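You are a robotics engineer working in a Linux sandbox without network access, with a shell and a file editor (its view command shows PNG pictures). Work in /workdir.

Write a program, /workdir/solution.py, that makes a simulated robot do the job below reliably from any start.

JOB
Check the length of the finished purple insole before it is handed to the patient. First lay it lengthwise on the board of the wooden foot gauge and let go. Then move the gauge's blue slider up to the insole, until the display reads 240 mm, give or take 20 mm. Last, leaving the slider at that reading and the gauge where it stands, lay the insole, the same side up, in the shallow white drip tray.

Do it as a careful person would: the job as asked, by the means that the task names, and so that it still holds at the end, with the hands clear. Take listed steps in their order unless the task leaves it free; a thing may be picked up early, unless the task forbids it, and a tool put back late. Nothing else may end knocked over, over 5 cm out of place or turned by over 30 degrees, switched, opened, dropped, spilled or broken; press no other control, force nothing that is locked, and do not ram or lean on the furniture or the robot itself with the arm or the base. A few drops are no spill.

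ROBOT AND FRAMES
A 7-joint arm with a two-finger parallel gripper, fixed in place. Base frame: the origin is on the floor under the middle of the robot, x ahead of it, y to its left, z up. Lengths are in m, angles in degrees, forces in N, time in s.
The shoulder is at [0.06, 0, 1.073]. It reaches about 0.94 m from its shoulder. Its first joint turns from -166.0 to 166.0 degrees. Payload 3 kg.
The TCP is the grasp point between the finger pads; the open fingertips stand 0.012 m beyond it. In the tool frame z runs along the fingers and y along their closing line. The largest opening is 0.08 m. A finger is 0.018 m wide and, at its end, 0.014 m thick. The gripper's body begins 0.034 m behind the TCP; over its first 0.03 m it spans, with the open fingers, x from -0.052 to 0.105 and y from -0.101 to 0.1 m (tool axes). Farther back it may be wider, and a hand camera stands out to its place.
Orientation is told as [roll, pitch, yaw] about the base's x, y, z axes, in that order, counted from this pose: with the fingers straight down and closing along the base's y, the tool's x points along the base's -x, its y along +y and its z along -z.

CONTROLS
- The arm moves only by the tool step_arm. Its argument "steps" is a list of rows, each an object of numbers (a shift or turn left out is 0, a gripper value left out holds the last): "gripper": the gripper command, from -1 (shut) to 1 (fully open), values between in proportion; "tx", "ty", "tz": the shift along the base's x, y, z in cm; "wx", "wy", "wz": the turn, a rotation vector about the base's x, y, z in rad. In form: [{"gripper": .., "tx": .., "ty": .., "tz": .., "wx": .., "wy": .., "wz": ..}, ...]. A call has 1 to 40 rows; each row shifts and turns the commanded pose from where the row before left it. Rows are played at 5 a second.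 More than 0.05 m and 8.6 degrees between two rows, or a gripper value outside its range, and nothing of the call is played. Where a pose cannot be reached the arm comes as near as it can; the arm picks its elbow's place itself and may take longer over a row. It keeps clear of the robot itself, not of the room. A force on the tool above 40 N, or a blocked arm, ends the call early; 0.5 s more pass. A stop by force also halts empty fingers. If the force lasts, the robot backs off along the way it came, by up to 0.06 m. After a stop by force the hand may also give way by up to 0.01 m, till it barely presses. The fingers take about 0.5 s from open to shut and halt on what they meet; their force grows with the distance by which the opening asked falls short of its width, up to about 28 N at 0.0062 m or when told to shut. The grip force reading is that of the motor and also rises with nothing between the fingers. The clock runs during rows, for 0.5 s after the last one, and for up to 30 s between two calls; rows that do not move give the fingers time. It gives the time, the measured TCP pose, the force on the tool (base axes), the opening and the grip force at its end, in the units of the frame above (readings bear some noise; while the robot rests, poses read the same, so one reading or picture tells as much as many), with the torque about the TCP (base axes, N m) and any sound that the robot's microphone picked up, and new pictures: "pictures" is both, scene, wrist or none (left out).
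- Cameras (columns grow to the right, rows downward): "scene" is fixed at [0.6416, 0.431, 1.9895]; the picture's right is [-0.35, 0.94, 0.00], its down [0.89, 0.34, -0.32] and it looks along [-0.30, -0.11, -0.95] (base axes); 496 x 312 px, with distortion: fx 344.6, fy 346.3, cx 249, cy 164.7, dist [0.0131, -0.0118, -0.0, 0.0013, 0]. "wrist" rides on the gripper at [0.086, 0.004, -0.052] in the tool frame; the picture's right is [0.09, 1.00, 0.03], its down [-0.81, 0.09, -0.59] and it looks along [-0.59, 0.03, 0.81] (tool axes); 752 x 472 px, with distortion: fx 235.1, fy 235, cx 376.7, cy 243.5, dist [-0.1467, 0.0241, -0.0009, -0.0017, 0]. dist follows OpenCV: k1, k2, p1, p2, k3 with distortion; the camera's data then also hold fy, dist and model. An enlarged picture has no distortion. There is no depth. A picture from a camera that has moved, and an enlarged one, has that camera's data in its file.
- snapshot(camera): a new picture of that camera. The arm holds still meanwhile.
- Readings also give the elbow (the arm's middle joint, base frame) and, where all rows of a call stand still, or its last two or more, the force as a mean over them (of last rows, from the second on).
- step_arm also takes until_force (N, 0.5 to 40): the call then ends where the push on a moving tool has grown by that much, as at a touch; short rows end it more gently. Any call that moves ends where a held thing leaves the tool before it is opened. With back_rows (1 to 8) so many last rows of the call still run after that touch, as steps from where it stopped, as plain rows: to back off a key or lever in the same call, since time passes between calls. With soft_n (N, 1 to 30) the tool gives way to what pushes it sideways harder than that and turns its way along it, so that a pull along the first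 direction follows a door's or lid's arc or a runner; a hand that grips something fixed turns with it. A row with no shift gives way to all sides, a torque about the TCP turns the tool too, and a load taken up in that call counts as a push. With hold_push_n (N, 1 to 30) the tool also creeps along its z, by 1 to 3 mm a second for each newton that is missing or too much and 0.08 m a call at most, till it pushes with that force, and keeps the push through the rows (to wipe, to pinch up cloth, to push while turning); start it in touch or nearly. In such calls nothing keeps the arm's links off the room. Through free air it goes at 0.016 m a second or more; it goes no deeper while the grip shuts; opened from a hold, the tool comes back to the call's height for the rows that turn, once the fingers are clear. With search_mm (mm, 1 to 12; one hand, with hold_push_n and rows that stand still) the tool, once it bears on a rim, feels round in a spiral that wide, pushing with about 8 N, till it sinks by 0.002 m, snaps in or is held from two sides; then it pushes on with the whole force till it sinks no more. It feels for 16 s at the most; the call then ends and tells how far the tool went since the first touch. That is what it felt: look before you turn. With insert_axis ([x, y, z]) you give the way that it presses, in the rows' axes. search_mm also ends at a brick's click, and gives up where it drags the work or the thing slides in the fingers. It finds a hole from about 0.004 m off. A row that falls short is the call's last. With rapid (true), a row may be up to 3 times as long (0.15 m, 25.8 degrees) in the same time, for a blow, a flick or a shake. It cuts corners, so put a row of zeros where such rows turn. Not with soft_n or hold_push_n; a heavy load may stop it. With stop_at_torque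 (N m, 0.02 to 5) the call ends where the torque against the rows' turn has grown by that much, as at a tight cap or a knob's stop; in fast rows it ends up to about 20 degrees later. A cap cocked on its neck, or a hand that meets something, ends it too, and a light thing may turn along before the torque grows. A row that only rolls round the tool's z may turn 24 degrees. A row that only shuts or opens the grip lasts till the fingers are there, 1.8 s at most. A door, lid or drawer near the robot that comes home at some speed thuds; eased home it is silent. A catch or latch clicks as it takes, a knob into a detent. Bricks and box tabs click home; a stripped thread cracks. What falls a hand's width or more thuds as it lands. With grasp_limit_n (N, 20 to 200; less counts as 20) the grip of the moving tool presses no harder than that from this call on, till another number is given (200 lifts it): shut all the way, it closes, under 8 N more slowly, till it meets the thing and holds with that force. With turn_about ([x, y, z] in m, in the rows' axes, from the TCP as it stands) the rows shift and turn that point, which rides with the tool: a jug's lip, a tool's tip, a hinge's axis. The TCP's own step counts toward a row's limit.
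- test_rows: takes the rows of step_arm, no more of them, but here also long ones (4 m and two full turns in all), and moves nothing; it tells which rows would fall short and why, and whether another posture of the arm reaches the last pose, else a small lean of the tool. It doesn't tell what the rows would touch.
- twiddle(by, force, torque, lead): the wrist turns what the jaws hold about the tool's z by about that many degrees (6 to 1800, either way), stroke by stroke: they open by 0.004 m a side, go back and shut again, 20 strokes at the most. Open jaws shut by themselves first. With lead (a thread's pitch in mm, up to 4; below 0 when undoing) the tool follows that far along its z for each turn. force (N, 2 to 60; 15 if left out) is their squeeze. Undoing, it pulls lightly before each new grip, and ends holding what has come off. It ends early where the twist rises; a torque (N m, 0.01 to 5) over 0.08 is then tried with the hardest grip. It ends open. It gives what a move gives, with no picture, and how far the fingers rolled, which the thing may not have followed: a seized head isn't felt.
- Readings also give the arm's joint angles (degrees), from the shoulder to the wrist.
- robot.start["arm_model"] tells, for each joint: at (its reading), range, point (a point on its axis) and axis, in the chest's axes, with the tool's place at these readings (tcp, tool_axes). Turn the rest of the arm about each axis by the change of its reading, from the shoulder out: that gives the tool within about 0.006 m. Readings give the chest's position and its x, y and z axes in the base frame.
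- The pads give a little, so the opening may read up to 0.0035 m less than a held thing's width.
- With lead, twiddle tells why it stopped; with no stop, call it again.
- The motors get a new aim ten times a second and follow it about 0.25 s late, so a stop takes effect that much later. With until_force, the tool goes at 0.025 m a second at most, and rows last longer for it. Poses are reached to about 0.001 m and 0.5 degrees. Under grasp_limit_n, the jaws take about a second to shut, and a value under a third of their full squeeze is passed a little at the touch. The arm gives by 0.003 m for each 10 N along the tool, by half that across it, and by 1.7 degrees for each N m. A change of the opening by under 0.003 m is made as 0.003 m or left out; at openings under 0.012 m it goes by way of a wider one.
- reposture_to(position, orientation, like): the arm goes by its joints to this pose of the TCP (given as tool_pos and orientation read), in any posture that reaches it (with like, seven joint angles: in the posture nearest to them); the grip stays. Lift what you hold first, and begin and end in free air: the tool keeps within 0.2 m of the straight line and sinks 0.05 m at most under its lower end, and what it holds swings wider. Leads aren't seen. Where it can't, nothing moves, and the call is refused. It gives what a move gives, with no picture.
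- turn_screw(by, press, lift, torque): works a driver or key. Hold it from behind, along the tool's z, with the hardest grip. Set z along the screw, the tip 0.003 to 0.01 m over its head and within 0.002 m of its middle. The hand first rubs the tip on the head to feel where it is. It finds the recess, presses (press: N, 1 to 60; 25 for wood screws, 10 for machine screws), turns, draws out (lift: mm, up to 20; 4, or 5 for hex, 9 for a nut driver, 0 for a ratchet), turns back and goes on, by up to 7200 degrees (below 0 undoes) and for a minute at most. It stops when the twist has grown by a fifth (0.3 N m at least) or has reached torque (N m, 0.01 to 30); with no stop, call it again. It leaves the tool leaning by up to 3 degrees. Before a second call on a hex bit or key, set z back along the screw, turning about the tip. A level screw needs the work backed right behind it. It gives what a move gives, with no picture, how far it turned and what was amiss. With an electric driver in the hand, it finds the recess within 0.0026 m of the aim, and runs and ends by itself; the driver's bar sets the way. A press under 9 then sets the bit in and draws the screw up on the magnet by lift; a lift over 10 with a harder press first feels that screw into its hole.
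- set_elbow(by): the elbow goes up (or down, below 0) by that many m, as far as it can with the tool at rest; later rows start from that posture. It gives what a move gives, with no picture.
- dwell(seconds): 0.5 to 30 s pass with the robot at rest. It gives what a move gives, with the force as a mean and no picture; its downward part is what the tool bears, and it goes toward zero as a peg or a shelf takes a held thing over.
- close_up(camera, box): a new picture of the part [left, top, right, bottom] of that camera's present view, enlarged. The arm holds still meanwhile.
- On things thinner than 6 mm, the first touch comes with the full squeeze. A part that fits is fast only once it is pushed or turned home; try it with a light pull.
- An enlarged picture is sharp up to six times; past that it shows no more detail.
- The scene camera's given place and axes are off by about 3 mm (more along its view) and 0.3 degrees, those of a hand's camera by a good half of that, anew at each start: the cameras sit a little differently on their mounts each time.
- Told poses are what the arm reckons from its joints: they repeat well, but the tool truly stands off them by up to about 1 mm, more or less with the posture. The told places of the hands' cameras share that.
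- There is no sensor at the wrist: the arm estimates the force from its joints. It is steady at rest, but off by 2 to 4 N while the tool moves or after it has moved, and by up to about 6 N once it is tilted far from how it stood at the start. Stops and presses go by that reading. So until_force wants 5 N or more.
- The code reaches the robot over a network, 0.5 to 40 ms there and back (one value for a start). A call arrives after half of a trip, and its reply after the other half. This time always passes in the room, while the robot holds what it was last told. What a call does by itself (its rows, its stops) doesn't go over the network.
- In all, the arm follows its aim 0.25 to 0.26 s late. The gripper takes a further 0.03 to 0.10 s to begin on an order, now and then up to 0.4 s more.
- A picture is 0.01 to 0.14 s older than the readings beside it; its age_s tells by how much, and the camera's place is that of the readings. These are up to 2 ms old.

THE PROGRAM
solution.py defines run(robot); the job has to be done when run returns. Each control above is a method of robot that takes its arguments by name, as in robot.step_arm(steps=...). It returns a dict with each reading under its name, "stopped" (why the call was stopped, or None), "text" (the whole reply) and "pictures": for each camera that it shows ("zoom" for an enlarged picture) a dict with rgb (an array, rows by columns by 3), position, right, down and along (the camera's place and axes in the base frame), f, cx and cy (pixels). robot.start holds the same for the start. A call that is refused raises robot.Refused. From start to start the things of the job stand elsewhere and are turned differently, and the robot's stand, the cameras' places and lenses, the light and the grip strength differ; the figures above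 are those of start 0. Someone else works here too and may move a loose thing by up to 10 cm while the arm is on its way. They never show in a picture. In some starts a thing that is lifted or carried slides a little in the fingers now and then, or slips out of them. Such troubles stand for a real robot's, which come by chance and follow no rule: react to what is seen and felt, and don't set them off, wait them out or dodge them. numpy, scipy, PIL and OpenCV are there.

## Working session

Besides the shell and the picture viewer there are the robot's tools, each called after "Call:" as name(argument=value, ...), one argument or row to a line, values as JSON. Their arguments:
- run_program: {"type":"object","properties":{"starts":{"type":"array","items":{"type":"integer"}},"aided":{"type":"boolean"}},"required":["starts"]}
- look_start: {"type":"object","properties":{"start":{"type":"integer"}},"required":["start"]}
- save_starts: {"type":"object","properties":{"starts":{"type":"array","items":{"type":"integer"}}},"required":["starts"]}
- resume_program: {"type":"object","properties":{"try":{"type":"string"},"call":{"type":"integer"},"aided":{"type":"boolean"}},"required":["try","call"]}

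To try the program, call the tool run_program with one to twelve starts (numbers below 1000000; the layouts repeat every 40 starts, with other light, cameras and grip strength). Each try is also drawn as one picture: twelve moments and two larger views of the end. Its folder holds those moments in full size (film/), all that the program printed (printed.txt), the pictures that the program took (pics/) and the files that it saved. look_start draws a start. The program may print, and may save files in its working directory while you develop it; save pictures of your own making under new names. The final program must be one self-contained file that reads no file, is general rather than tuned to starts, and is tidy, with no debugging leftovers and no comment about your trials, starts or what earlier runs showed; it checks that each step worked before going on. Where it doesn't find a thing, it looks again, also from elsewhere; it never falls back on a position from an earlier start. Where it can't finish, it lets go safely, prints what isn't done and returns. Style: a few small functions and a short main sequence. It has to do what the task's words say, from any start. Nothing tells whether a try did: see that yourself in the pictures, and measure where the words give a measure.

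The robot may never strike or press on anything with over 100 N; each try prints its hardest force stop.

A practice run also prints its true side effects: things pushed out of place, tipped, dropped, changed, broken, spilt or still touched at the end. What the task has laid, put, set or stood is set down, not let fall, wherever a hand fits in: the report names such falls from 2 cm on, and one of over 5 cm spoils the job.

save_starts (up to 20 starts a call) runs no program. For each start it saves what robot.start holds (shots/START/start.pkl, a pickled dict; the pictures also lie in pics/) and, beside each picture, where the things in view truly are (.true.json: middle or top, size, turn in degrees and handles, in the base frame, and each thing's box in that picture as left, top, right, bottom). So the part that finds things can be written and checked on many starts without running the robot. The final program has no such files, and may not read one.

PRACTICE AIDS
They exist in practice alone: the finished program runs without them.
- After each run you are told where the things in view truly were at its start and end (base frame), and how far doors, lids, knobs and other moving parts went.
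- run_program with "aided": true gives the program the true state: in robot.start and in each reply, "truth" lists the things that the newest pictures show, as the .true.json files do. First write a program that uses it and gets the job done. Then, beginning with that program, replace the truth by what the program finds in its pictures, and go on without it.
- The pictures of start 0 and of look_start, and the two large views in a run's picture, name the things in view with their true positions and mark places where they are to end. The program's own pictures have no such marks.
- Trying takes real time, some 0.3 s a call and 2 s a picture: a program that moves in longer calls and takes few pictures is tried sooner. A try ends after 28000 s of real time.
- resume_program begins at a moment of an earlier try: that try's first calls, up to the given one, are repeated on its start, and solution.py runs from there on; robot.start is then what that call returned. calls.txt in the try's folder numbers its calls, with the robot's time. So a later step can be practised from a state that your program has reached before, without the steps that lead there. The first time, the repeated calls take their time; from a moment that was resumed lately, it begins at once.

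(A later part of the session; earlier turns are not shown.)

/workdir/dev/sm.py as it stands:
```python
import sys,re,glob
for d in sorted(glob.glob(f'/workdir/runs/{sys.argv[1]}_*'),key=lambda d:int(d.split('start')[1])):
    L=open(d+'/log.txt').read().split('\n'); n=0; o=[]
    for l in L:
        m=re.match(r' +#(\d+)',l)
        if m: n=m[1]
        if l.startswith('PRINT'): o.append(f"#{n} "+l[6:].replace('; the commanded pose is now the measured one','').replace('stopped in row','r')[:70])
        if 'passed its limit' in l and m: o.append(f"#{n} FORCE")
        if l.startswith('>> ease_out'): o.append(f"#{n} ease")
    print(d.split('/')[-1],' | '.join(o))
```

Call:
run_program(
  starts=[16,19,20,21,22,24,25,26,27,28,29,30],
  aided=true,
)

```text
start 16: the program ran to its end; ended at 177 s after 110 calls; force stops 0; side effects: none; picture: runs/012_start16/film.png
truly, at the start (base frame, m): finished insole middle [0.52, 0.299, 0.929], turned -40.0 degrees; foot gauge board top [0.267, 0.595, 0.934], turned -41.0 degrees; foot gauge slider middle [0.393, 0.495, 0.953], slid to 0.0 (shut 0.0, open 0.13); drip mat top [0.761, 0.23, 0.924], turned 49.0 degrees; drip tray middle [0.761, 0.23, 0.924], turned 49.0 degrees
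truly, at the end (base frame, m): finished insole middle [0.757, 0.231, 0.933], turned -107.0 degrees; foot gauge board top [0.268, 0.595, 0.934], turned -41.0 degrees; foot gauge slider middle [0.354, 0.529, 0.953], slid to 0.0518 (shut 0.0, open 0.13); drip mat top [0.761, 0.231, 0.924], turned 49.0 degrees; foot gauge middle [0.265, 0.577, 0.95], turned -41.0 degrees; air pump power switch middle [0.433, 0.715, 0.982], turned to -10.0 degrees (shut -10.0, open 10.0); air pump middle [0.397, 0.735, 0.957], turned -41.0 degrees; pot autoclave start button middle [0.108, 0.728, 0.96], slid to -0.0 (shut 0.0, open 0.003); pot autoclave latch middle [0.254, 0.789, 1.262], turned to 0.0 degrees (shut 0.0, open 90.0); air pump cord middle [0.475, 0.777, 0.931]; pot autoclave cord middle [0.369, 0.879, 0.973]; pot autoclave plug middle [0.424, 0.907, 1.12], turned -41.0 degrees; air pump plug middle [0.424, 0.907, 1.02], turned -41.0 degrees; pot autoclave middle [0.127, 0.884, 1.073], turned -37.0 degrees; hot tap middle [0.642, 0.64, 0.956], turned to 0.0 degrees (shut 0.0, open 120.0); pot autoclave lid middle [0.115, 0.893, 1.237], turned to -0.0 degrees (shut 0.0, open 95.0)
truly, parts that move: foot gauge slider slides from 0 (shut) to 130 (open) mm: 0 at the start, 0 to 52 on the way, 51.8 at the end; air pump power switch turns from -10 (shut) to 10 (open) degrees: -10 at the start, -10 to -10 on the way, -10 at the end; hot tap turns from 0 (shut) to 120 (open) degrees: 0 at the start, 0 to 0 on the way, 0 at the end; pot autoclave latch turns from 0 (shut) to 90 (open) degrees: 0 at the start, 0 to 0 on the way, 0 at the end; pot autoclave start button slides from 0 (shut) to 3 (open) mm: -0 at the start, -0 to -0 on the way, -0 at the end; cold tap turns from 0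 (shut) to 120 (open) degrees: 0 at the start, 0 to 0 on the way, 0 at the end; pot autoclave lid turns from 0 (shut) to 95 (open) degrees: -0 at the start, -0 to -0 on the way, -0 at the end; drawer unit top drawer slides from 0 (shut) to 280 (open) mm: 0 at the start, 0 to 0 on the way, 0 at the end
Done: the gauge reads 238 mm and the insole lies in the tray.

start 19: the program ran to its end; ended at 176 s after 110 calls; force stops 0; side effects: none; picture: runs/012_start19/film.png
truly, at the start (base frame, m): finished insole middle [0.296, 0.299, 0.94], turned -39.0 degrees; foot gauge board top [0.065, 0.555, 0.945], turned -39.0 degrees; foot gauge slider middle [0.195, 0.461, 0.963], slid to 0.0 (shut 0.0, open 0.13); drip mat top [0.548, 0.205, 0.935], turned -145.0 degrees; pot autoclave latch middle [0.043, 0.748, 1.273], turned to 0.0 degrees (shut 0.0, open 90.0); foot gauge middle [0.064, 0.537, 0.961], turned -39.0 degrees; pot autoclave lid middle [-0.1, 0.846, 1.248], turned to -0.0 degrees (shut 0.0, open 95.0); pot autoclave start button middle [-0.099, 0.68, 0.971], slid to -0.0 (shut 0.0, open 0.003); air pump power switch middle [0.226, 0.683, 0.993], turned to -10.0 degrees (shut -10.0, open 10.0); air pump middle [0.189, 0.701, 0.967], turned -39.0 degrees; pot autoclave plug middle [0.208, 0.874, 1.131], turned -39.0 degrees; pot autoclave middle [-0.088, 0.838, 1.084], turned -35.0 degrees; pot autoclave cord middle [0.154, 0.844, 0.983]; air pump plug middle [0.208, 0.874, 1.031], turned -39.0 degrees; air pump cord middle [0.264, 0.747, 0.941]
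truly, at the end (base frame, m): finished insole middle [0.545, 0.207, 0.944], turned -121.0 degrees; foot gauge board top [0.065, 0.555, 0.945], turned -38.0 degrees; foot gauge slider middle [0.155, 0.493, 0.963], slid to 0.0521 (shut 0.0, open 0.13); drip mat top [0.548, 0.205, 0.935], turned -145.0 degrees; foot gauge middle [0.064, 0.537, 0.961], turned -38.0 degrees; air pump power switch middle [0.226, 0.683, 0.993], turned to -10.0 degrees (shut -10.0, open 10.0); air pump middle [0.189, 0.701, 0.967], turned -39.0 degrees; pot autoclave start button middle [-0.099, 0.68, 0.971], slid to -0.0 (shut 0.0, open 0.003); pot autoclave latch middle [0.043, 0.748, 1.273], turned to 0.0 degrees (shut 0.0, open 90.0); air pump cord middle [0.264, 0.747, 0.941]; pot autoclave cord middle [0.154, 0.844, 0.983]; pot autoclave plug middle [0.208, 0.874, 1.131], turned -39.0 degrees; air pump plug middle [0.208, 0.874, 1.031], turned -39.0 degrees; pot autoclave middle [-0.088, 0.838, 1.084], turned -35.0 degrees; hot tap middle [0.438, 0.617, 0.967], turned to 0.0 degrees (shut 0.0, open 120.0); pot autoclave lid middle [-0.1, 0.846, 1.248], turned to -0.0 degrees (shut 0.0, open 95.0)
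truly, parts that move: foot gauge slider slides from 0 (shut) to 130 (open) mm: 0 at the start, 0 to 52.1 on the way, 52.1 at the end; pot autoclave latch turns from 0 (shut) to 90 (open) degrees: 0 at the start, 0 to 0 on the way, 0 at the end; pot autoclave lid turns from 0 (shut) to 95 (open) degrees: -0 at the start, -0 to -0 on the way, -0 at the end; pot autoclave start button slides from 0 (shut) to 3 (open) mm: -0 at the start, -0 to -0 on the way, -0 at the end; air pump power switch turns from -10 (shut) to 10 (open) degrees: -10 at the start, -10 to -10 on the way, -10 at the end; hot tap turns from 0 (shut) to 120 (open) degrees: 0 at the start, 0 to 0 on the way, 0 at the end; cold tap turns from 0 (shut) to 120 (open) degrees: 0 at the start, 0 to 0 on the way, 0 at the end; drawer unit top drawer slides from 0 (shut) to 280 (open) mm: 0 at the start, 0 to 0 on the way, 0 at the end
Done: the gauge reads 238 mm and the insole lies in the tray.

start 20: the program ran to its end; ended at 176 s after 110 calls; force stops 0; side effects: none; picture: runs/012_start20/film.png
truly, at the start (base frame, m): finished insole middle [0.506, 0.348, 0.937], turned 132.0 degrees; foot gauge board top [0.33, 0.619, 0.942], turned -48.0 degrees; foot gauge slider middle [0.444, 0.505, 0.96], slid to 0.0 (shut 0.0, open 0.13); drip mat top [0.78, 0.2, 0.932], turned 42.0 degrees; foot gauge middle [0.326, 0.601, 0.958], turned -48.0 degrees; pot autoclave start button middle [0.187, 0.768, 0.968], slid to -0.0 (shut 0.0, open 0.003)
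truly, at the end (base frame, m): finished insole middle [0.777, 0.204, 0.941], turned -114.0 degrees; foot gauge board top [0.33, 0.618, 0.942], turned -48.0 degrees; foot gauge slider middle [0.41, 0.54, 0.96], slid to 0.0491 (shut 0.0, open 0.13); drip mat top [0.78, 0.2, 0.932], turned 42.0 degrees; foot gauge middle [0.326, 0.601, 0.958], turned -48.0 degrees; air pump power switch middle [0.509, 0.719, 0.99], turned to -10.0 degrees (shut -10.0, open 10.0); air pump middle [0.475, 0.743, 0.964], turned -48.0 degrees; pot autoclave start button middle [0.187, 0.768, 0.968], slid to -0.0 (shut 0.0, open 0.003); pot autoclave latch middle [0.339, 0.812, 1.27], turned to 0.0 degrees (shut 0.0, open 90.0); air pump cord middle [0.557, 0.776, 0.938]; pot autoclave cord middle [0.463, 0.889, 0.98]; pot autoclave plug middle [0.521, 0.911, 1.128], turned -48.0 degrees; air pump plug middle [0.521, 0.911, 1.028], turned -48.0 degrees; pot autoclave middle [0.224, 0.922, 1.081], turned -44.0 degrees; hot tap middle [0.708, 0.62, 0.964], turned to 0.0 degrees (shut 0.0, open 120.0); pot autoclave lid middle [0.213, 0.932, 1.245], turned to -0.0 degrees (shut 0.0, open 95.0)
truly, parts that move: foot gauge slider slides from 0 (shut) to 130 (open) mm: 0 at the start, 0 to 49.1 on the way, 49.1 at the end; pot autoclave start button slides from 0 (shut) to 3 (open) mm: -0 at the start, -0 to -0 on the way, -0 at the end; air pump power switch turns from -10 (shut) to 10 (open) degrees: -10 at the start, -10 to -10 on the way, -10 at the end; hot tap turns from 0 (shut) to 120 (open) degrees: 0 at the start, 0 to 0 on the way, 0 at the end; pot autoclave latch turns from 0 (shut) to 90 (open) degrees: 0 at the start, 0 to 0 on the way, 0 at the end; cold tap turns from 0 (shut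) to 120 (open) degrees: 0 at the start, 0 to 0 on the way, 0 at the end; pot autoclave lid turns from 0 (shut) to 95 (open) degrees: -0 at the start, -0 to -0 on the way, -0 at the end; drawer unit top drawer slides from 0 (shut) to 280 (open) mm: 0 at the start, 0 to 0 on the way, 0 at the end
Done: the gauge reads 242 mm and the insole lies in the tray.

start 21: the program ran to its end; ended at 178 s after 110 calls; force stops 0; side effects: none; picture: runs/012_start21/film.png
truly, at the start (base frame, m): finished insole middle [0.434, 0.346, 0.945], turned -41.0 degrees; foot gauge board top [0.217, 0.613, 0.951], turned -41.0 degrees; foot gauge slider middle [0.342, 0.512, 0.969], slid to 0.0 (shut 0.0, open 0.13); drip mat top [0.694, 0.24, 0.941], turned -135.0 degrees; foot gauge middle [0.214, 0.595, 0.967], turned -41.0 degrees; air pump power switch middle [0.383, 0.733, 0.999], turned to -10.0 degrees (shut -10.0, open 10.0)
truly, at the end (base frame, m): finished insole middle [0.691, 0.244, 0.949], turned -111.0 degrees; foot gauge board top [0.218, 0.613, 0.951], turned -41.0 degrees; foot gauge slider middle [0.304, 0.546, 0.969], slid to 0.0516 (shut 0.0, open 0.13); drip mat top [0.694, 0.24, 0.941], turned -135.0 degrees; foot gauge middle [0.215, 0.595, 0.967], turned -41.0 degrees; air pump power switch middle [0.383, 0.733, 0.999], turned to -10.0 degrees (shut -10.0, open 10.0); air pump middle [0.348, 0.753, 0.973], turned -41.0 degrees; pot autoclave start button middle [0.059, 0.747, 0.977], slid to -0.0 (shut 0.0, open 0.003); air pump cord middle [0.425, 0.794, 0.947]; pot autoclave cord middle [0.32, 0.897, 0.989]; air pump plug middle [0.375, 0.924, 1.037], turned -41.0 degrees; pot autoclave middle [0.078, 0.903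, 1.09], turned -37.0 degrees; hot tap middle [0.592, 0.656, 0.973], turned to 0.0 degrees (shut 0.0, open 120.0)
truly, parts that move: foot gauge slider slides from 0 (shut) to 130 (open) mm: 0 at the start, 0 to 52 on the way, 51.6 at the end; air pump power switch turns from -10 (shut) to 10 (open) degrees: -10 at the start, -10 to -10 on the way, -10 at the end; hot tap turns from 0 (shut) to 120 (open) degrees: 0 at the start, 0 to 0 on the way, 0 at the end; pot autoclave start button slides from 0 (shut) to 3 (open) mm: -0 at the start, -0 to -0 on the way, -0 at the end; cold tap turns from 0 (shut) to 120 (open) degrees: 0 at the start, 0 to 0 on the way, 0 at the end; drawer unit top drawer slides from 0 (shut) to 280 (open) mm: 0 at the start, 0 to 0 on the way, 0 at the end; towel dispenser cover turns from 0 (shut) to 92 (open) degrees: -0 at the start, -0 to -0 on the way, -0 at the end
Done: the gauge reads 239 mm and the insole lies in the tray.

start 22: the program ran to its end; ended at 174 s after 110 calls; force stops 2, the hardest at 40 N; side effects: none; picture: runs/012_start22/film.png
truly, at the start (base frame, m): finished insole middle [0.493, 0.308, 0.934], turned -48.0 degrees; foot gauge board top [0.29, 0.596, 0.939], turned -46.0 degrees; foot gauge slider middle [0.407, 0.485, 0.958], slid to 0.0 (shut 0.0, open 0.13); drip mat top [0.72, 0.184, 0.929], turned 47.0 degrees; foot gauge middle [0.286, 0.578, 0.955], turned -46.0 degrees; pot autoclave latch middle [0.294, 0.79, 1.267], turned to 0.0 degrees (shut 0.0, open 90.0); air pump power switch middle [0.466, 0.701, 0.987], turned to -10.0 degrees (shut -10.0, open 10.0); pot autoclave start button middle [0.144, 0.742, 0.965], slid to -0.0 (shut 0.0, open 0.003);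 air pump middle [0.432, 0.724, 0.962], turned -46.0 degrees
truly, at the end (base frame, m): finished insole middle [0.716, 0.187, 0.938], turned -110.0 degrees; foot gauge board top [0.29, 0.596, 0.939], turned -46.0 degrees; foot gauge slider middle [0.369, 0.524, 0.958], slid to 0.0537 (shut 0.0, open 0.13); drip mat top [0.72, 0.184, 0.929], turned 47.0 degrees; foot gauge middle [0.286, 0.578, 0.955], turned -46.0 degrees; air pump power switch middle [0.466, 0.701, 0.987], turned to -10.0 degrees (shut -10.0, open 10.0); air pump middle [0.432, 0.724, 0.962], turned -46.0 degrees; pot autoclave start button middle [0.144, 0.742, 0.965], slid to -0.0 (shut 0.0, open 0.003); pot autoclave latch middle [0.294, 0.79, 1.267], turned to 0.0 degrees (shut 0.0, open 90.0); air pump cord middle [0.513, 0.759, 0.936]; pot autoclave cord middle [0.417, 0.87, 0.978]; pot autoclave plug middle [0.474, 0.893, 1.126], turned -46.0 degrees; air pump plug middle [0.474, 0.893, 1.025], turned -46.0 degrees; pot autoclave middle [0.176, 0.896, 1.078], turned -42.0 degrees; hot tap middle [0.667, 0.608, 0.962], turned to 0.0 degrees (shut 0.0, open 120.0); pot autoclave lid middle [0.165, 0.906, 1.243], turned to -0.0 degrees (shut 0.0, open 95.0)
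truly, parts that move: foot gauge slider slides from 0 (shut) to 130 (open) mm: 0 at the start, 0 to 54 on the way, 53.7 at the end; pot autoclave latch turns from 0 (shut) to 90 (open) degrees: 0 at the start, 0 to 0 on the way, 0 at the end; air pump power switch turns from -10 (shut) to 10 (open) degrees: -10 at the start, -10 to -10 on the way, -10 at the end; pot autoclave start button slides from 0 (shut) to 3 (open) mm: -0 at the start, -0 to -0 on the way, -0 at the end; hot tap turns from 0 (shut) to 120 (open) degrees: 0 at the start, 0 to 0 on the way, 0 at the end; cold tap turns from 0 (shut) to 120 (open) degrees: 0 at the start, 0 to 0 on the way, 0 at the end; pot autoclave lid turns from 0 (shut) to 95 (open) degrees: -0 at the start, -0 to -0 on the way, -0 at the end; drawer unit top drawer slides from 0 (shut) to 280 (open) mm: 0 at the start, 0 to 0 on the way, 0 at the end
Done: the gauge reads 238 mm and the insole lies in the tray.

start 24: the program ran to its end; ended at 172 s after 110 calls; force stops 0; side effects: none; picture: runs/012_start24/film.png
truly, at the start (base frame, m): finished insole middle [0.398, 0.346, 0.946], turned -39.0 degrees; foot gauge board top [0.168, 0.602, 0.952], turned -39.0 degrees; foot gauge slider middle [0.298, 0.507, 0.97], slid to 0.0 (shut 0.0, open 0.13); drip mat top [0.671, 0.231, 0.942], turned -125.0 degrees; drip tray middle [0.671, 0.231, 0.942], turned -125.0 degrees
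truly, at the end (base frame, m): finished insole middle [0.667, 0.234, 0.95], turned -101.0 degrees; foot gauge board top [0.168, 0.602, 0.952], turned -39.0 degrees; foot gauge slider middle [0.258, 0.539, 0.97], slid to 0.0516 (shut 0.0, open 0.13); drip mat top [0.671, 0.231, 0.942], turned -125.0 degrees; foot gauge middle [0.166, 0.584, 0.968], turned -39.0 degrees; air pump power switch middle [0.329, 0.729, 1.0], turned to -10.0 degrees (shut -10.0, open 10.0); air pump middle [0.292, 0.747, 0.974], turned -39.0 degrees; pot autoclave start button middle [0.004, 0.727, 0.978], slid to -0.0 (shut 0.0, open 0.003); pot autoclave latch middle [0.146, 0.795, 1.28], turned to 0.0 degrees (shut 0.0, open 90.0); air pump cord middle [0.367, 0.793, 0.948]; pot autoclave cord middle [0.257, 0.89, 0.99]; pot autoclave plug middle [0.311, 0.92, 1.138], turned -39.0 degrees; air pump plug middle [0.311, 0.92, 1.038], turned -39.0 degrees; pot autoclave middle [0.016, 0.885, 1.091], turned -35.0 degrees; hot tap middle [0.54, 0.663, 0.974], turned to 0.0 degrees (shut 0.0, open 120.0); pot autoclave lid middle [0.003, 0.893, 1.255], turned to -0.0 degrees (shut 0.0, open 95.0)
truly, parts that move: foot gauge slider slides from 0 (shut) to 130 (open) mm: 0 at the start, 0 to 51.6 on the way, 51.6 at the end; air pump power switch turns from -10 (shut) to 10 (open) degrees: -10 at the start, -10 to -10 on the way, -10 at the end; hot tap turns from 0 (shut) to 120 (open) degrees: 0 at the start, 0 to 0 on the way, 0 at the end; pot autoclave latch turns from 0 (shut) to 90 (open) degrees: 0 at the start, 0 to 0 on the way, 0 at the end; pot autoclave start button slides from 0 (shut) to 3 (open) mm: -0 at the start, -0 to -0 on the way, -0 at the end; cold tap turns from 0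 (shut) to 120 (open) degrees: 0 at the start, 0 to 0 on the way, 0 at the end; pot autoclave lid turns from 0 (shut) to 95 (open) degrees: -0 at the start, -0 to -0 on the way, -0 at the end; drawer unit top drawer slides from 0 (shut) to 280 (open) mm: 0 at the start, 0 to 0 on the way, 0 at the end
Done: the gauge reads 239 mm and the insole lies in the tray.

start 25: the program ran to its end; ended at 172 s after 110 calls; force stops 0; side effects: none; picture: runs/012_start25/film.png
truly, at the start (base frame, m): finished insole middle [0.507, 0.293, 0.934], turned -48.0 degrees; foot gauge board top [0.319, 0.582, 0.939], turned -48.0 degrees; foot gauge slider middle [0.433, 0.468, 0.958], slid to 0.0 (shut 0.0, open 0.13); drip mat top [0.778, 0.154, 0.929], turned -137.0 degrees; foot gauge middle [0.314, 0.565, 0.955], turned -48.0 degrees; pot autoclave start button middle [0.176, 0.731, 0.965], slid to -0.0 (shut 0.0, open 0.003)
truly, at the end (base frame, m): finished insole middle [0.774, 0.159, 0.938], turned -113.0 degrees; foot gauge board top [0.319, 0.582, 0.939], turned -48.0 degrees; foot gauge slider middle [0.398, 0.506, 0.958], slid to 0.0507 (shut 0.0, open 0.13); drip mat top [0.778, 0.154, 0.929], turned -137.0 degrees; foot gauge middle [0.315, 0.565, 0.955], turned -48.0 degrees; air pump power switch middle [0.497, 0.683, 0.987], turned to -10.0 degrees (shut -10.0, open 10.0); air pump middle [0.464, 0.707, 0.962], turned -48.0 degrees; pot autoclave start button middle [0.176, 0.731, 0.965], slid to -0.0 (shut 0.0, open 0.003); air pump cord middle [0.545, 0.74, 0.936]; pot autoclave cord middle [0.452, 0.853, 0.978]; pot autoclave plug middle [0.51, 0.875, 1.126], turned -48.0 degrees; air pump plug middle [0.51, 0.875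, 1.025], turned -48.0 degrees; pot autoclave middle [0.212, 0.885, 1.078], turned -44.0 degrees; hot tap middle [0.696, 0.584, 0.962], turned to 0.0 degrees (shut 0.0, open 120.0)
truly, parts that move: foot gauge slider slides from 0 (shut) to 130 (open) mm: 0 at the start, 0 to 50.8 on the way, 50.7 at the end; pot autoclave start button slides from 0 (shut) to 3 (open) mm: -0 at the start, -0 to -0 on the way, -0 at the end; air pump power switch turns from -10 (shut) to 10 (open) degrees: -10 at the start, -10 to -10 on the way, -10 at the end; hot tap turns from 0 (shut) to 120 (open) degrees: 0 at the start, 0 to 0 on the way, 0 at the end; cold tap turns from 0 (shut) to 120 (open) degrees: 0 at the start, 0 to 0 on the way, 0 at the end; drawer unit top drawer slides from 0 (shut) to 280 (open) mm: 0 at the start, 0 to 0 on the way, 0 at the end; towel dispenser cover turns from 0 (shut) to 92 (open) degrees: -0 at the start, -0 to -0 on the way, -0 at the end
Done: the gauge reads 240 mm and the insole lies in the tray.

start 26: the program ran to its end; ended at 282 s after 160 calls; force stops 0; side effects: none; picture: runs/012_start26/film.png
truly, at the start (base frame, m): finished insole middle [0.447, 0.225, 0.947], turned 133.0 degrees; foot gauge board top [0.242, 0.47, 0.953], turned -40.0 degrees; foot gauge slider middle [0.37, 0.372, 0.971], slid to 0.0 (shut 0.0, open 0.13); drip mat top [0.742, 0.113, 0.943], turned 50.0 degrees; drip tray middle [0.742, 0.113, 0.943], turned 50.0 degrees; cotton jar lid middle [0.796, 0.317, 1.069], turned -40.0 degrees; towel dispenser cover middle [0.842, 0.315, 1.412], turned to -0.0 degrees (shut 0.0, open 92.0)
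truly, at the end (base frame, m): finished insole middle [0.739, 0.116, 0.951], turned -106.0 degrees; foot gauge board top [0.244, 0.471, 0.953], turned -41.0 degrees; foot gauge slider middle [0.332, 0.404, 0.971], slid to 0.0506 (shut 0.0, open 0.13); drip mat top [0.743, 0.114, 0.943], turned 50.0 degrees; foot gauge middle [0.242, 0.453, 0.969], turned -41.0 degrees; air pump power switch middle [0.406, 0.593, 1.001], turned to -10.0 degrees (shut -10.0, open 10.0); air pump middle [0.37, 0.612, 0.975], turned -40.0 degrees; pot autoclave start button middle [0.081, 0.6, 0.979], slid to -0.0 (shut 0.0, open 0.003); pot autoclave latch middle [0.226, 0.663, 1.281], turned to 0.0 degrees (shut 0.0, open 90.0); air pump cord middle [0.447, 0.656, 0.949]; pot autoclave cord middle [0.34, 0.756, 0.991]; pot autoclave plug middle [0.394, 0.785, 1.139], turned -40.0 degrees; air pump plug middle [0.394, 0.785, 1.039], turned -40.0 degrees; pot autoclave middle [0.098, 0.757, 1.092], turned -36.0 degrees; hot tap middle [0.616, 0.521, 0.975], turned to 0.0 degrees (shut 0.0, open 120.0); pot autoclave lid middle [0.085, 0.765, 1.256], turned to -0.0 degrees (shut 0.0, open 95.0)
truly, parts that move: foot gauge slider slides from 0 (shut) to 130 (open) mm: 0 at the start, 0 to 51.1 on the way, 50.6 at the end; towel dispenser cover turns from 0 (shut) to 92 (open) degrees: -0 at the start, -0 to -0 on the way, -0 at the end; air pump power switch turns from -10 (shut) to 10 (open) degrees: -10 at the start, -10 to -10 on the way, -10 at the end; hot tap turns from 0 (shut) to 120 (open) degrees: 0 at the start, 0 to 0 on the way, 0 at the end; pot autoclave latch turns from 0 (shut) to 90 (open) degrees: 0 at the start, 0 to 0 on the way, 0 at the end; pot autoclave start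 button slides from 0 (shut) to 3 (open) mm: -0 at the start, -0 to -0 on the way, -0 at the end; cold tap turns from 0 (shut) to 120 (open) degrees: 0 at the start, 0 to 0 on the way, 0 at the end; pot autoclave lid turns from 0 (shut) to 95 (open) degrees: -0 at the start, -0 to -0 on the way, -0 at the end
Trouble: stopped in row 5: the held thing left the tool; the commanded pose is now the measured one
Trouble: stopped in row 5: the held thing left the tool; the commanded pose is now the measured one
Done: the gauge reads 240 mm and the insole lies in the tray.

start 27: the program ran to its end; ended at 174 s after 111 calls; force stops 0; side effects: none; picture: runs/012_start27/film.png
truly, at the start (base frame, m): finished insole middle [0.497, 0.287, 0.941], turned -51.0 degrees; foot gauge board top [0.327, 0.587, 0.946], turned -51.0 degrees; foot gauge slider middle [0.433, 0.467, 0.964], slid to 0.0 (shut 0.0, open 0.13); drip mat top [0.735, 0.13, 0.936], turned -136.0 degrees; foot gauge middle [0.321, 0.57, 0.962], turned -51.0 degrees; pot autoclave latch middle [0.347, 0.78, 1.274], turned to 0.0 degrees (shut 0.0, open 90.0)
truly, at the end (base frame, m): finished insole middle [0.731, 0.133, 0.945], turned -112.0 degrees; foot gauge board top [0.327, 0.587, 0.946], turned -51.0 degrees; foot gauge slider middle [0.4, 0.507, 0.964], slid to 0.0524 (shut 0.0, open 0.13); drip mat top [0.735, 0.131, 0.936], turned -136.0 degrees; foot gauge middle [0.321, 0.57, 0.962], turned -51.0 degrees; air pump power switch middle [0.511, 0.677, 0.994], turned to -10.0 degrees (shut -10.0, open 10.0); air pump middle [0.479, 0.703, 0.968], turned -51.0 degrees; pot autoclave start button middle [0.193, 0.745, 0.972], slid to -0.0 (shut 0.0, open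 0.003); air pump cord middle [0.562, 0.731, 0.942]; pot autoclave cord middle [0.476, 0.849, 0.984]; pot autoclave plug middle [0.535, 0.867, 1.132], turned -51.0 degrees; air pump plug middle [0.535, 0.867, 1.032], turned -51.0 degrees; pot autoclave middle [0.239, 0.896, 1.085], turned -47.0 degrees; hot tap middle [0.704, 0.567, 0.968], turned to 0.0 degrees (shut 0.0, open 120.0)
truly, parts that move: foot gauge slider slides from 0 (shut) to 130 (open) mm: 0 at the start, 0 to 52.4 on the way, 52.4 at the end; pot autoclave latch turns from 0 (shut) to 90 (open) degrees: 0 at the start, 0 to 0 on the way, 0 at the end; air pump power switch turns from -10 (shut) to 10 (open) degrees: -10 at the start, -10 to -10 on the way, -10 at the end; hot tap turns from 0 (shut) to 120 (open) degrees: 0 at the start, 0 to 0 on the way, 0 at the end; pot autoclave start button slides from 0 (shut) to 3 (open) mm: -0 at the start, -0 to -0 on the way, -0 at the end; cold tap turns from 0 (shut) to 120 (open) degrees: 0 at the start, 0 to 0 on the way, 0 at the end; drawer unit top drawer slides from 0 (shut) to 280 (open) mm: 0 at the start, 0 to 0 on the way, 0 at the end; towel dispenser cover turns from 0 (shut) to 92 (open) degrees: -0 at the start, -0 to -0 on the way, -0 at the end
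Done: the gauge reads 238 mm and the insole lies in the tray.

start 28: the program ran to its end; ended at 175 s after 110 calls; force stops 1, the hardest at 40 N; side effects: none; picture: runs/012_start28/film.png
truly, at the start (base frame, m): finished insole middle [0.364, 0.286, 0.929], turned 141.0 degrees; foot gauge board top [0.182, 0.544, 0.935], turned -44.0 degrees; foot gauge slider middle [0.303, 0.438, 0.953], slid to 0.0 (shut 0.0, open 0.13); drip mat top [0.657, 0.155, 0.925], turned 46.0 degrees
truly, at the end (base frame, m): finished insole middle [0.654, 0.159, 0.933], turned -110.0 degrees; foot gauge board top [0.182, 0.544, 0.935], turned -44.0 degrees; foot gauge slider middle [0.267, 0.473, 0.953], slid to 0.05 (shut 0.0, open 0.13); drip mat top [0.658, 0.155, 0.925], turned 46.0 degrees; foot gauge middle [0.179, 0.527, 0.951], turned -44.0 degrees; air pump power switch middle [0.354, 0.656, 0.983], turned to -10.0 degrees (shut -10.0, open 10.0); air pump middle [0.319, 0.677, 0.957], turned -44.0 degrees; pot autoclave start button middle [0.03, 0.684, 0.961], slid to -0.0 (shut 0.0, open 0.003); air pump cord middle [0.398, 0.716, 0.931]; pot autoclave cord middle [0.298, 0.823, 0.973]; air pump plug middle [0.354, 0.848, 1.021], turned -44.0 degrees; pot autoclave middle [0.057, 0.84, 1.074], turned -40.0 degrees; hot tap middle [0.559, 0.57, 0.957], turned to 0.0 degrees (shut 0.0, open 120.0)
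truly, parts that move: foot gauge slider slides from 0 (shut) to 130 (open) mm: 0 at the start, 0 to 50.3 on the way, 50 at the end; air pump power switch turns from -10 (shut) to 10 (open) degrees: -10 at the start, -10 to -10 on the way, -10 at the end; hot tap turns from 0 (shut) to 120 (open) degrees: 0 at the start, 0 to 0 on the way, 0 at the end; pot autoclave start button slides from 0 (shut) to 3 (open) mm: -0 at the start, -0 to -0 on the way, -0 at the end; cold tap turns from 0 (shut) to 120 (open) degrees: 0 at the start, 0 to 0 on the way, 0 at the end; drawer unit top drawer slides from 0 (shut) to 280 (open) mm: 0 at the start, 0 to 0 on the way, 0 at the end; towel dispenser cover turns from 0 (shut) to 92 (open) degrees: -0 at the start, -0 to -0 on the way, -0 at the end
Done: the gauge reads 241 mm and the insole lies in the tray.

start 29: the program ran to its end; ended at 234 s after 146 calls; force stops 1, the hardest at 40 N; side effects: none; picture: runs/012_start29/film.png
truly, at the start (base frame, m): finished insole middle [0.497, 0.197, 0.932], turned -46.0 degrees; foot gauge board top [0.3, 0.48, 0.938], turned -46.0 degrees; foot gauge slider middle [0.417, 0.37, 0.956], slid to 0.0 (shut 0.0, open 0.13); drip mat top [0.773, 0.072, 0.928], turned -137.0 degrees; drip tray middle [0.773, 0.072, 0.928], turned -137.0 degrees; cotton jar lid middle [0.836, 0.273, 1.054], turned -46.0 degrees; towel dispenser cover middle [0.881, 0.267, 1.397], turned to -0.0 degrees (shut 0.0, open 92.0)
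truly, at the end (base frame, m): finished insole middle [0.77, 0.076, 0.936], turned -113.0 degrees; foot gauge board top [0.3, 0.48, 0.938], turned -46.0 degrees; foot gauge slider middle [0.381, 0.407, 0.956], slid to 0.0517 (shut 0.0, open 0.13); drip mat top [0.773, 0.072, 0.928], turned -137.0 degrees; foot gauge middle [0.296, 0.463, 0.954], turned -46.0 degrees; air pump power switch middle [0.475, 0.586, 0.986], turned to -10.0 degrees (shut -10.0, open 10.0); air pump middle [0.441, 0.609, 0.96], turned -46.0 degrees; pot autoclave start button middle [0.153, 0.625, 0.964], slid to -0.0 (shut 0.0, open 0.003); pot autoclave latch middle [0.303, 0.674, 1.266], turned to 0.0 degrees (shut 0.0, open 90.0); air pump cord middle [0.522, 0.645, 0.934]; pot autoclave cord middle [0.425, 0.755, 0.976]; pot autoclave plug middle [0.482, 0.778, 1.124], turned -46.0 degrees; air pump plug middle [0.482, 0.778, 1.024], turned -46.0 degrees; pot autoclave middle [0.185, 0.78, 1.077], turned -42.0 degrees; hot tap middle [0.677, 0.494, 0.96], turned to 0.0 degrees (shut 0.0, open 120.0); pot autoclave lid middle [0.173, 0.79, 1.241], turned to -0.0 degrees (shut 0.0, open 95.0)
truly, parts that move: foot gauge slider slides from 0 (shut) to 130 (open) mm: 0 at the start, 0 to 51.9 on the way, 51.7 at the end; towel dispenser cover turns from 0 (shut) to 92 (open) degrees: -0 at the start, -0 to -0 on the way, -0 at the end; air pump power switch turns from -10 (shut) to 10 (open) degrees: -10 at the start, -10 to -10 on the way, -10 at the end; hot tap turns from 0 (shut) to 120 (open) degrees: 0 at the start, 0 to 0 on the way, 0 at the end; pot autoclave latch turns from 0 (shut) to 90 (open) degrees: 0 at the start, 0 to 0 on the way, 0 at the end; pot autoclave start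 button slides from 0 (shut) to 3 (open) mm: -0 at the start, -0 to -0 on the way, -0 at the end; cold tap turns from 0 (shut) to 120 (open) degrees: 0 at the start, 0 to 0 on the way, 0 at the end; pot autoclave lid turns from 0 (shut) to 95 (open) degrees: -0 at the start, -0 to -0 on the way, -0 at the end
Trouble: the insole does not sit well in the fingers
Done: the gauge reads 239 mm and the insole lies in the tray.

start 30: the program ran to its end; ended at 172 s after 110 calls; force stops 0; side effects: none; picture: runs/012_start30/film.png
truly, at the start (base frame, m): finished insole middle [0.504, 0.258, 0.939], turned -48.0 degrees; foot gauge board top [0.283, 0.537, 0.944], turned -43.0 degrees; foot gauge slider middle [0.405, 0.433, 0.963], slid to 0.0 (shut 0.0, open 0.13); drip mat top [0.764, 0.157, 0.934], turned 47.0 degrees; drip tray middle [0.764, 0.157, 0.934], turned 47.0 degrees
truly, at the end (base frame, m): finished insole middle [0.76, 0.159, 0.943], turned -109.0 degrees; foot gauge board top [0.283, 0.538, 0.944], turned -43.0 degrees; foot gauge slider middle [0.369, 0.467, 0.963], slid to 0.0502 (shut 0.0, open 0.13); drip mat top [0.764, 0.157, 0.934], turned 47.0 degrees; foot gauge middle [0.28, 0.52, 0.96], turned -43.0 degrees; air pump power switch middle [0.452, 0.652, 0.992], turned to -10.0 degrees (shut -10.0, open 10.0); air pump middle [0.417, 0.673, 0.967], turned -43.0 degrees; pot autoclave start button middle [0.128, 0.675, 0.97], slid to -0.0 (shut 0.0, open 0.003); pot autoclave latch middle [0.275, 0.731, 1.272], turned to 0.0 degrees (shut 0.0, open 90.0); air pump cord middle [0.496, 0.713, 0.941]; pot autoclave cord middle [0.394, 0.818, 0.983]; pot autoclave plug middle [0.449, 0.844, 1.13],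 turned -43.0 degrees; air pump plug middle [0.449, 0.844, 1.03], turned -43.0 degrees; pot autoclave middle [0.152, 0.831, 1.083], turned -39.0 degrees; hot tap middle [0.659, 0.57, 0.966], turned to 0.0 degrees (shut 0.0, open 120.0); pot autoclave lid middle [0.14, 0.84, 1.247], turned to -0.0 degrees (shut 0.0, open 95.0)
truly, parts that move: foot gauge slider slides from 0 (shut) to 130 (open) mm: 0 at the start, 0 to 50.3 on the way, 50.2 at the end; air pump power switch turns from -10 (shut) to 10 (open) degrees: -10 at the start, -10 to -10 on the way, -10 at the end; hot tap turns from 0 (shut) to 120 (open) degrees: 0 at the start, 0 to 0 on the way, 0 at the end; pot autoclave latch turns from 0 (shut) to 90 (open) degrees: 0 at the start, 0 to 0 on the way, 0 at the end; pot autoclave start button slides from 0 (shut) to 3 (open) mm: -0 at the start, -0 to -0 on the way, -0 at the end; cold tap turns from 0 (shut) to 120 (open) degrees: 0 at the start, 0 to 0 on the way, 0 at the end; pot autoclave lid turns from 0 (shut) to 95 (open) degrees: -0 at the start, -0 to -0 on the way, -0 at the end; drawer unit top drawer slides from 0 (shut) to 280 (open) mm: 0 at the start, 0 to 0 on the way, 0 at the end
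Done: the gauge reads 240 mm and the insole lies in the tray.
```

```bash
cd /workdir/dev && python sm.py 012; ./lg 012_start29 | sed 's/ tray .*//' | grep -B32 -A22 "PRINT Trouble" | cut -c1-140; for d in ../runs/012_*; do n=$(basename $d); echo -n "$n: "; ./lg $n | sed -n '/>> follow/,/>> [ct]/p' | grep "==" | awk '/fit_gauge/{g=$0} /match_tray/{t=$0} END{print g, t}' | sed 's/\[0. 0.\]//'; done
```

```text
012_start16 #23 ease | #110 Done: the gauge reads 238 mm and the insole lies in the tray.
012_start19 #23 ease | #110 Done: the gauge reads 238 mm and the insole lies in the tray.
012_start20 #23 ease | #110 Done: the gauge reads 242 mm and the insole lies in the tray.
012_start21 #23 ease | #110 Done: the gauge reads 239 mm and the insole lies in the tray.
012_start22 #23 ease | #52 FORCE | #53 FORCE | #110 Done: the gauge reads 238 mm and the insole lies in the tray.
012_start24 #23 ease | #110 Done: the gauge reads 239 mm and the insole lies in the tray.
012_start25 #23 ease | #110 Done: the gauge reads 240 mm and the insole lies in the tray.
012_start26 #76 Trouble: r 5: the held thing left the tool | #91 ease | #108 ease | #125 Trouble: r 5: the held thing left the tool | #160 Done: the gauge reads 240 mm and the insole lies in the tray.
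012_start27 #23 ease | #111 Done: the gauge reads 238 mm and the insole lies in the tray.
012_start28 #9 FORCE | #23 ease | #110 Done: the gauge reads 241 mm and the insole lies in the tray.
012_start29 #23 ease | #40 ease | #104 FORCE | #109 Trouble: the insole does not sit well in the fingers | #146 Done: the gauge reads 239 mm and the insole lies in the tray.
012_start30 #23 ease | #110 Done: the gauge reads 240 mm and the insole lies in the tray.
 TRUE ins [-14.9 1.9 -0.7 -0.2] tilt 0
 == fit_insole 0.71 [-36.5 -37.6 63. 167.4 20.3 13.9] 1.0
 == fit_insole 0.97 [-15.8 0.8 3.2 -0.6 -0.2 -1.5] 1.0
 == fit_insole 0.96 [-16. 1.5 2.1 -0.6 0. 0. ] 1.0
>> straddle
 #98 t=155.8 [ 38.2 -18.2 150.1 90. 0.3 0. ] op 0.0696 F [-1.2, -1.3, -0.4] 
 #99 t=159.3 [-66.1 3.1 75.9 174.4 -10. -0.1] op 0.0696 F [-0.1, -0.6, 2.1] 
 #100 t=161.8 [-66.1 3.2 36.2 174.4 -9.9 -0.1] op 0.0696 F [-0.8, 0.6, 2.3] touch 
 #101 t=162.5 [-66. 3.2 35.8 174.4 -9.9 0. ] op 0.0696 F [-0.8, 0.7, 2.3] 
 TRUE ins [-14.9 1.9 -0.7 -0.2] tilt 0
 == fit_insole 0.96 [-14.2 1.9 1.3 -0.4 0.5 0.5] 1.0
 #102 t=163.3 [-63.7 3.7 34.9 174.9 -10.7 -0.2] op 0.0696 F [-2.0, 0.3, 2.2] touch 
 #103 t=167.4 [-63.8 4. 14.1 174.4 -10.5 -0.3] op 0.0699 F [-0.9, 1.4, 7.5] touch 
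 #104 t=168.2 [-63.6 3.5 14. 174.4 -10.4 0. ] op 0.069 F [-0.7, 0.7, 4.5] stopped in row 1
>> carry
 #105 t=170.1 [-66.6 11.6 76.1 174.4 -10.5 0. ] op 0.069 F [-0.8, 1.7, 1.8] 
 #106 t=170.8 [-66.6 11.6 75.9 174.4 -10.5 0. ] op 0.069 F [-0.7, 1.8, 1.6] 
 TRUE ins [-14.9 3.3 -0.7 -0.2] tilt 0
 == fit_insole 0.97 [-14.2 2.4 1.4 -0.3 0.5 0.1] 1.0
>> follow
 #107 snapshot
 TRUE ins [-14.9 3.3 -0.7 -0.2] tilt 0
 == match_tray 0.46 [615.4 47.1 -6.1 88.9 0. 0. ]
 == match_tray 0.62 [618.4 48. -6.1 89.4 0. 0. ]
>> tray_goal
>> carry
 #108 t=175.2 [285.3 -20.7 92.7 174.6 -10.1 0. ] op 0.069 F [0.3, 0.1, 2.5] 
 #109 t=175.9 [285.2 -20.9 92.4 174.5 -10. 0. ] op 0.069 F [0.0, 0.0, 2.0] 
 TRUE ins [-14.9 3.3 -0.7 -0.2] tilt 0
 == fit_insole 0.61 [-88.4 5.8 -11. 0.2 -2.6 4.1] 1.0
 !! carry the insole does not sit well in the fingers
 !! lay_in_tray the insole does not sit well in the fingers
PRINT Trouble: the insole does not sit well in the fingers
>> let_go
 #110 t=177.3 [285.1 -20.8 92.5 174.5 -10. 0. ] op 0.0 F [0.0, 0.1, 2.0] 
 #111 t=178.5 [285.2 -20.8 92.5 174.5 -10. 0. ] op 0.04 F [0.1, 0.3, 1.9] 
 #112 t=179.6 [285.3 -21.1 129.9 174.5 -10. 0. ] op 0.04 F [-0.6, -0.7, 1.5] 
>> lay_in_tray
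>> locate_tray
 #113 t=182.7 [561.8 32.9 149.3 89.8 -0.1 0.2] op 0.04 F [-1.9, 0.7, 0.2] 
 #114 t=183.4 [561.3 33. 148.8 90. -0.1 0.1] op 0.04 F [-1.5, 0.7, -0.2] 
 TRUE ins [-14.9 3.3 -0.7 -0.2] tilt 0
 == match_tray 0.86 [621.5 53. -6.1 88.9 0. 0. ]
 == match_tray 1.11 [621.5 53. -6.1 88.9 0. 0. ]
>> pick
>> locate_insole
 #115 t=186.3 [277.7 -49.8 150.1 89.8 0.1 -0.4] op 0.04 F [-0.5, -0.9, 1.4] 
 #116 t=187.0 [277.6 -49.8 149.8 89.9 0.2 -0.3] op 0.04 F [-0.2, -1.4, 1.7] 
 TRUE ins [-14.9 3.3 -0.7 -0.2] tilt 0
 == fit_insole 0.79 [ 9.4 -29.6 33. 179. 5.2 -7.4] 1.0
 == fit_insole 0.82 [-85.6 25.6 -27.5 4.9 14.5 23.5] 1.0
 == fit_insole 0.86 [-15. 2.3 1.3 -0.5 0. 0. ] 1.0
>> straddle
 #117 t=188.3 [277.6 -49.8 149.7 89.9 0.2 -0.3] op 0.0699 F [-0.3, -1.3, 1.3] 
 #118 t=191.8 [-64.8 4.6 76.4 174.7 -10.1 0. ] op 0.0699 F [0.3, 2.3, 2.2] 
012_start16:  == fit_gauge 0.94 [-0.6 -2.2 -0.5 -0.8 0. 0. ] read 288.5   == match_tray 1.12 [608.5 41.1 -6.5 89.8 0. 0. ]
012_start19:  == fit_gauge 0.94 [-1. -1.1 -0.2 -0.2 0. 0. ] read 288.7   == match_tray 1.16 [591.3 22.7 -6.2 73.5 0. 0. ]
012_start20:  == fit_gauge 0.94 [ 0.3 -2.4 -0.3 -0.1 0. 0. ] read 288.5   == match_tray 1.06 [610.1 45.3 -6.3 90.5 0. 0. ]
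012_start21:  == fit_gauge 0.91 [ 0.9 -1.1 -0.8 0. 0. 0. ] read 289.6   == match_tray 1.28 [602.8 33.9 -6.8 87.1 0. 0. ]
012_start22:  == fit_gauge 0.94 [-0.3 -1.4 0. -0.5 0. 0. ] read 288.5   == match_tray 1.17 [592.2 17.4 -6. 93.1 0. 0. ]
012_start24:  == fit_gauge 0.92 [-0.7 -2. -1.9 -0.5 0. 0. ] read 288.7   == match_tray 1.19 [623. 16.2 -7.9 94.2 0. 0. ]
012_start25:  == fit_gauge 0.94 [-0.3 -1.1 0.3 0.1 0. 0. ] read 289.6   == match_tray 1.1 [621.9 48. -5.7 91.3 0. 0. ]
012_start26:  == fit_gauge 0.94 [ 1.1 -1.1 -0.4 -0.2 0. 0. ] read 289.3   == match_tray 1.02 [610.9 44.7 -6.4 90.4 0. 0. ]
012_start27:  == fit_gauge 0.93 [ 0.6 -0.1 -0.2 0.1 0. 0. ] read 290.0   == match_tray 1.08 [607.3 28.3 -6.2 95.5 0. 0. ]
012_start28:  == fit_gauge 0.92 [ 1. -0.8 -0.9 0.2 0. 0. ] read 289.5   == match_tray 1.1 [609.2 51. -6.9 90.8 0. 0. ]
012_start29:  == fit_gauge 0.95 [-1.7 -1.9 -0.1 -0.3 0. 0. ] read 288.0   == match_tray 0.63 [618.4 48. -6.1 89.4 0. 0. ]
012_start30:  == fit_gauge 0.94 [-2.8 -3.1 -0.3 -0.6 0. 0. ] read 288.2   == match_tray 0.97 [605.9 40.2 -6.3 90.4 0. 0. ]
```

```bash
cd /workdir/dev && for d in ../runs/0*_*; do n=$(basename $d); [ -f $d/log.txt ] || continue; if grep -q "limit at 40" $d/log.txt && [ $n != 011_start11 ]; then echo == $n; grep "  #" $d/log.txt | grep -B2 -A1 "limit at 40" | sed 's/(the readings.*//; s/j4.7 [-0-9.]* [-0-9.]* //; s/  */ /g' | cut -c1-190; fi; done; grep -n "^5[123]\b\|^ *5[123][ :]" ../runs/012_start22/calls.txt | cut -c1-300
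```

```text
== 008_start1
 #6 t=9.8 [ 37.5 -10.3 147.7 90. 0.1 0. ] op 0.0799 F [1.2, -1.5, -1.0] 
 #7 t=11.9 [18.8 -0.2 37.3 89.6 0.1 0.1] op 0.0799 F [0.6, 0.3, 0.3] 
 #8 t=14.5 [19.6 -0.3 13.3 89.6 0.1 0. ] op 0.0799 F [-0.3, 0.9, 2.7] touch stopped in row 11: the force on the tool passed its limit at 40 N (the 
 #9 t=15.6 [19.6 -0.1 13.3 89.6 0.1 0. ] op 0.0799 F [-1.0, 0.0, 2.8] touch stopped in row 3: the force on the tool changed by as much as was aske 
== 008_start12
 #126 t=201.7 [-64.9 5. 39.6 176. -10. -0.1] op 0.0686 F [-0.7, -0.9, 2.7] 
 #127 t=204.6 [-63.2 6.6 14.7 176.3 -10.1 0.2] op 0.0686 F [0.7, -1.5, 1.4] touch stopped in row 10: the force on the tool changed by as much as was ask 
 #128 t=205.5 [-63.5 6.4 14.7 176.4 -10.1 -0.1] op 0.0686 F [-0.3, 0.0, 0.9] touch stopped in row 2: the force on the tool passed its limit at 40 N (the 
 #129 t=206.2 [-63.9 5.9 14.5 176.4 -10.1 0. ] op 0.0686 F [-0.7, -0.5, 0.1] 
== 009_start0
 #45 t=79.5 [-47.6 3.5 28.5 175.1 -9.6 0. ] op 0.0618 F [0.4, 0.1, 0.6] 
 #46 t=80.6 [-62.2 2.8 21. 175.1 -10. -0.2] op 0.0618 F [0.0, -1.5, 1.2] 
 #47 t=82.9 [-62.3 3.2 13.9 175.1 -9.6 0. ] op 0.0618 F [0.8, 0.2, 1.2] touch stopped in row 9: the force on the tool passed its limit at 40 N (the 
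 #48 t=84.1 [-62.7 2.8 13.7 175.1 -9.6 0. ] op 0.0618 F [1.4, 0.6, 1.2] touch stopped in row 3: the force on the tool changed by as much as was aske 
== 009_start23
 #77 t=133.5 [-67.3 1.4 34.9 174.6 -10. -0.1] op 0.0695 F [0.4, -0.5, 1.4] 
 #78 t=138.1 [-66.5 0.9 13.4 174.6 -9.9 0.1] op 0.0695 F [1.3, -1.5, 0.4] touch stopped in row 18: the force on the tool changed by as much as was ask 
 #79 t=139.0 [-66.3 0.5 13.5 174.6 -9.9 0. ] op 0.0695 F [0.9, -1.1, 0.4] touch stopped in row 2: the force on the tool passed its limit at 40 N (the 
 #80 t=139.8 [-66.3 0.5 13.5 174.6 -10. -0.1] op 0.0695 F [0.8, -1.2, 0.2] 
== 009_start6
 #45 t=78.8 [-49.5 2.3 28. 175.1 -10. 0.5] op 0.0615 F [0.6, -0.3, 1.6] 
 #46 t=79.8 [-62.5 2.3 20.5 174.7 -9.7 0.2] op 0.0615 F [0.2, -1.5, -1.5] 
 #47 t=81.7 [-62.2 2.3 13.5 174.6 -9.6 0.2] op 0.0615 F [-0.5, -2.4, -0.6] touch stopped in row 7: the force on the tool passed its limit at 40 N (the 
 #48 t=82.8 [-62.2 2.4 13.5 174.6 -9.7 0. ] op 0.0615 F [-0.2, -1.9, -0.6] touch stopped in row 3: the force on the tool changed by as much as was aske 
--
 #77 t=130.3 [-68.5 1.2 35. 174.7 -10. -0.1] op 0.0695 F [1.3, 0.7, 0.1] 
 #78 t=134.7 [-68.4 1.9 13.5 174.7 -10. -0.1] op 0.0695 F [2.4, -0.8, 1.0] touch stopped in row 19: the force on the tool changed by as much as was ask 
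 #79 t=135.3 [-68.3 1.7 13.6 174.7 -10. -0.1] op 0.0695 F [1.7, -1.3, 1.1] touch stopped in row 1: the force on the tool passed its limit at 40 N (the 
 #80 t=136.0 [-68.4 1.8 13.6 174.7 -10. -0.1] op 0.0695 F [2.0, -1.1, 1.0] 
== 009_start7
 #45 t=77.5 [-49.9 3.7 28.3 175.2 -9.9 1.3] op 0.0616 F [-2.7, -0.9, -0.1] 
 #46 t=78.5 [-62.6 2.2 21.4 175.3 -9.7 0.4] op 0.0616 F [-1.2, 0.3, -0.2] 
 #47 t=80.7 [-62.4 2.8 14. 175.3 -9.8 0.2] op 0.0616 F [-1.8, 1.2, -0.7] touch stopped in row 9: the force on the tool passed its limit at 40 N (the 
 #48 t=81.8 [-62.1 3. 13.9 175.3 -9.7 0.1] op 0.0616 F [-1.3, 1.2, -0.8] touch stopped in row 3: the force on the tool changed by as much as was aske 
== 011_start13
 #78 t=136.5 [-62.5 2.3 12.3 176.7 -8.8 0. ] op 0.0618 F [1.1, -2.6, 5.4] touch stopped in row 7: the force on the tool changed by 
 #79 t=137.7 [-62.1 2.3 12.7 176.6 -8.8 0.1] op 0.0618 F [2.5, -0.4, 0.3] touch stopped in row 3: the force on the tool changed by 
 #80 t=138.6 [-62.3 2.1 12.5 176.7 -8.8 0.1] op 0.0618 F [0.9, -0.1, 0.1] stopped in row 1: the force on the tool passed its limit at 40 N 
 #81 t=139.5 [-62.3 2.2 12.4 176.7 -8.8 0.1] op 0.0618 F [0.4, -1.7, 0.2] 
== 011_start8
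 #170 t=320.6 [-62.8 3.5 13. 174.6 -10.4 0.1] op 0.0695 F [-0.4, -0.7, 8.3] touch 
 #171 t=321.3 [-62.7 3.4 13. 174.6 -10.4 0.1] op 0.0695 F [-0.5, -0.5, 8.1] 
 #172 t=322.5 [-62.3 3. 13.2 174.7 -10.5 0.1] op 0.0616 F [-0.1, 1.5, 3.8] stopped in row 2: the force on the tool passed its limit at 40 N 
 #173 t=324.4 [-64.7 11.1 77.5 174.8 -10.6 0. ] op 0.0616 F [1.1, 1.1, -0.1] 
== 012_start22
 #50 t=81.1 [-52.3 4.2 29. 176.8 -8. 0.9] op 0.0615 F [-0.4, -2.0, -0.5] 
 #51 t=82.0 [-65. 2.7 21.5 176.9 -8.3 0.3] op 0.0615 F [-0.2, -2.6, -0.7] 
 #52 t=84.1 [-65. 2. 14.1 176.3 -8.1 0. ] op 0.0615 F [-0.3, 0.4, 0.3] touch stopped in row 8: the force on the tool passed its limit at 40 N 
 #53 t=85.2 [-65.1 1.8 14.4 176.4 -8.1 0. ] op 0.0615 F [0.7, 0.9, 0.1] touch stopped in row 3: the force on the tool passed its limit at 40 N 
 #54 t=85.9 [-65. 1.8 14.8 176.3 -8.1 0.2] op 0.0615 F [0.7, 0.8, -0.7] 
== 012_start28
 #7 t=12.6 [19. -0.7 26.6 89.9 0. 0.2] op 0.0799 F [-0.1, -0.9, 0.4] 
 #8 t=15.5 [20.1 0.4 12.1 89.8 0. 0.1] op 0.0799 F [0.1, -1.5, 1.2] touch stopped in row 12: the force on the tool changed b 
 #9 t=16.7 [20. 0. 11.9 90.1 0. 0. ] op 0.0799 F [-0.7, -1.4, 1.8] touch stopped in row 4: the force on the tool passed its limit at 40 N 
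 #10 t=18.0 [ 20.4 0.3 142.3 90.1 -0.1 -0. ] op 0.0799 F [0.5, -0.7, -0.2] 
== 012_start29
 #102 t=163.3 [-63.7 3.7 34.9 174.9 -10.7 -0.2] op 0.0696 F [-2.0, 0.3, 2.2] touch 
 #103 t=167.4 [-63.8 4. 14.1 174.4 -10.5 -0.3] op 0.0699 F [-0.9, 1.4, 7.5] touch 
 #104 t=168.2 [-63.6 3.5 14. 174.4 -10.4 0. ] op 0.069 F [-0.7, 0.7, 4.5] stopped in row 1: the force on the tool passed its limit at 40 N 
 #105 t=170.1 [-66.6 11.6 76.1 174.4 -10.5 0. ] op 0.069 F [-0.8, 1.7, 1.8] 
51:51 82.0 s step_arm
52:52 84.1 s step_arm
53:53 85.2 s step_arm
```

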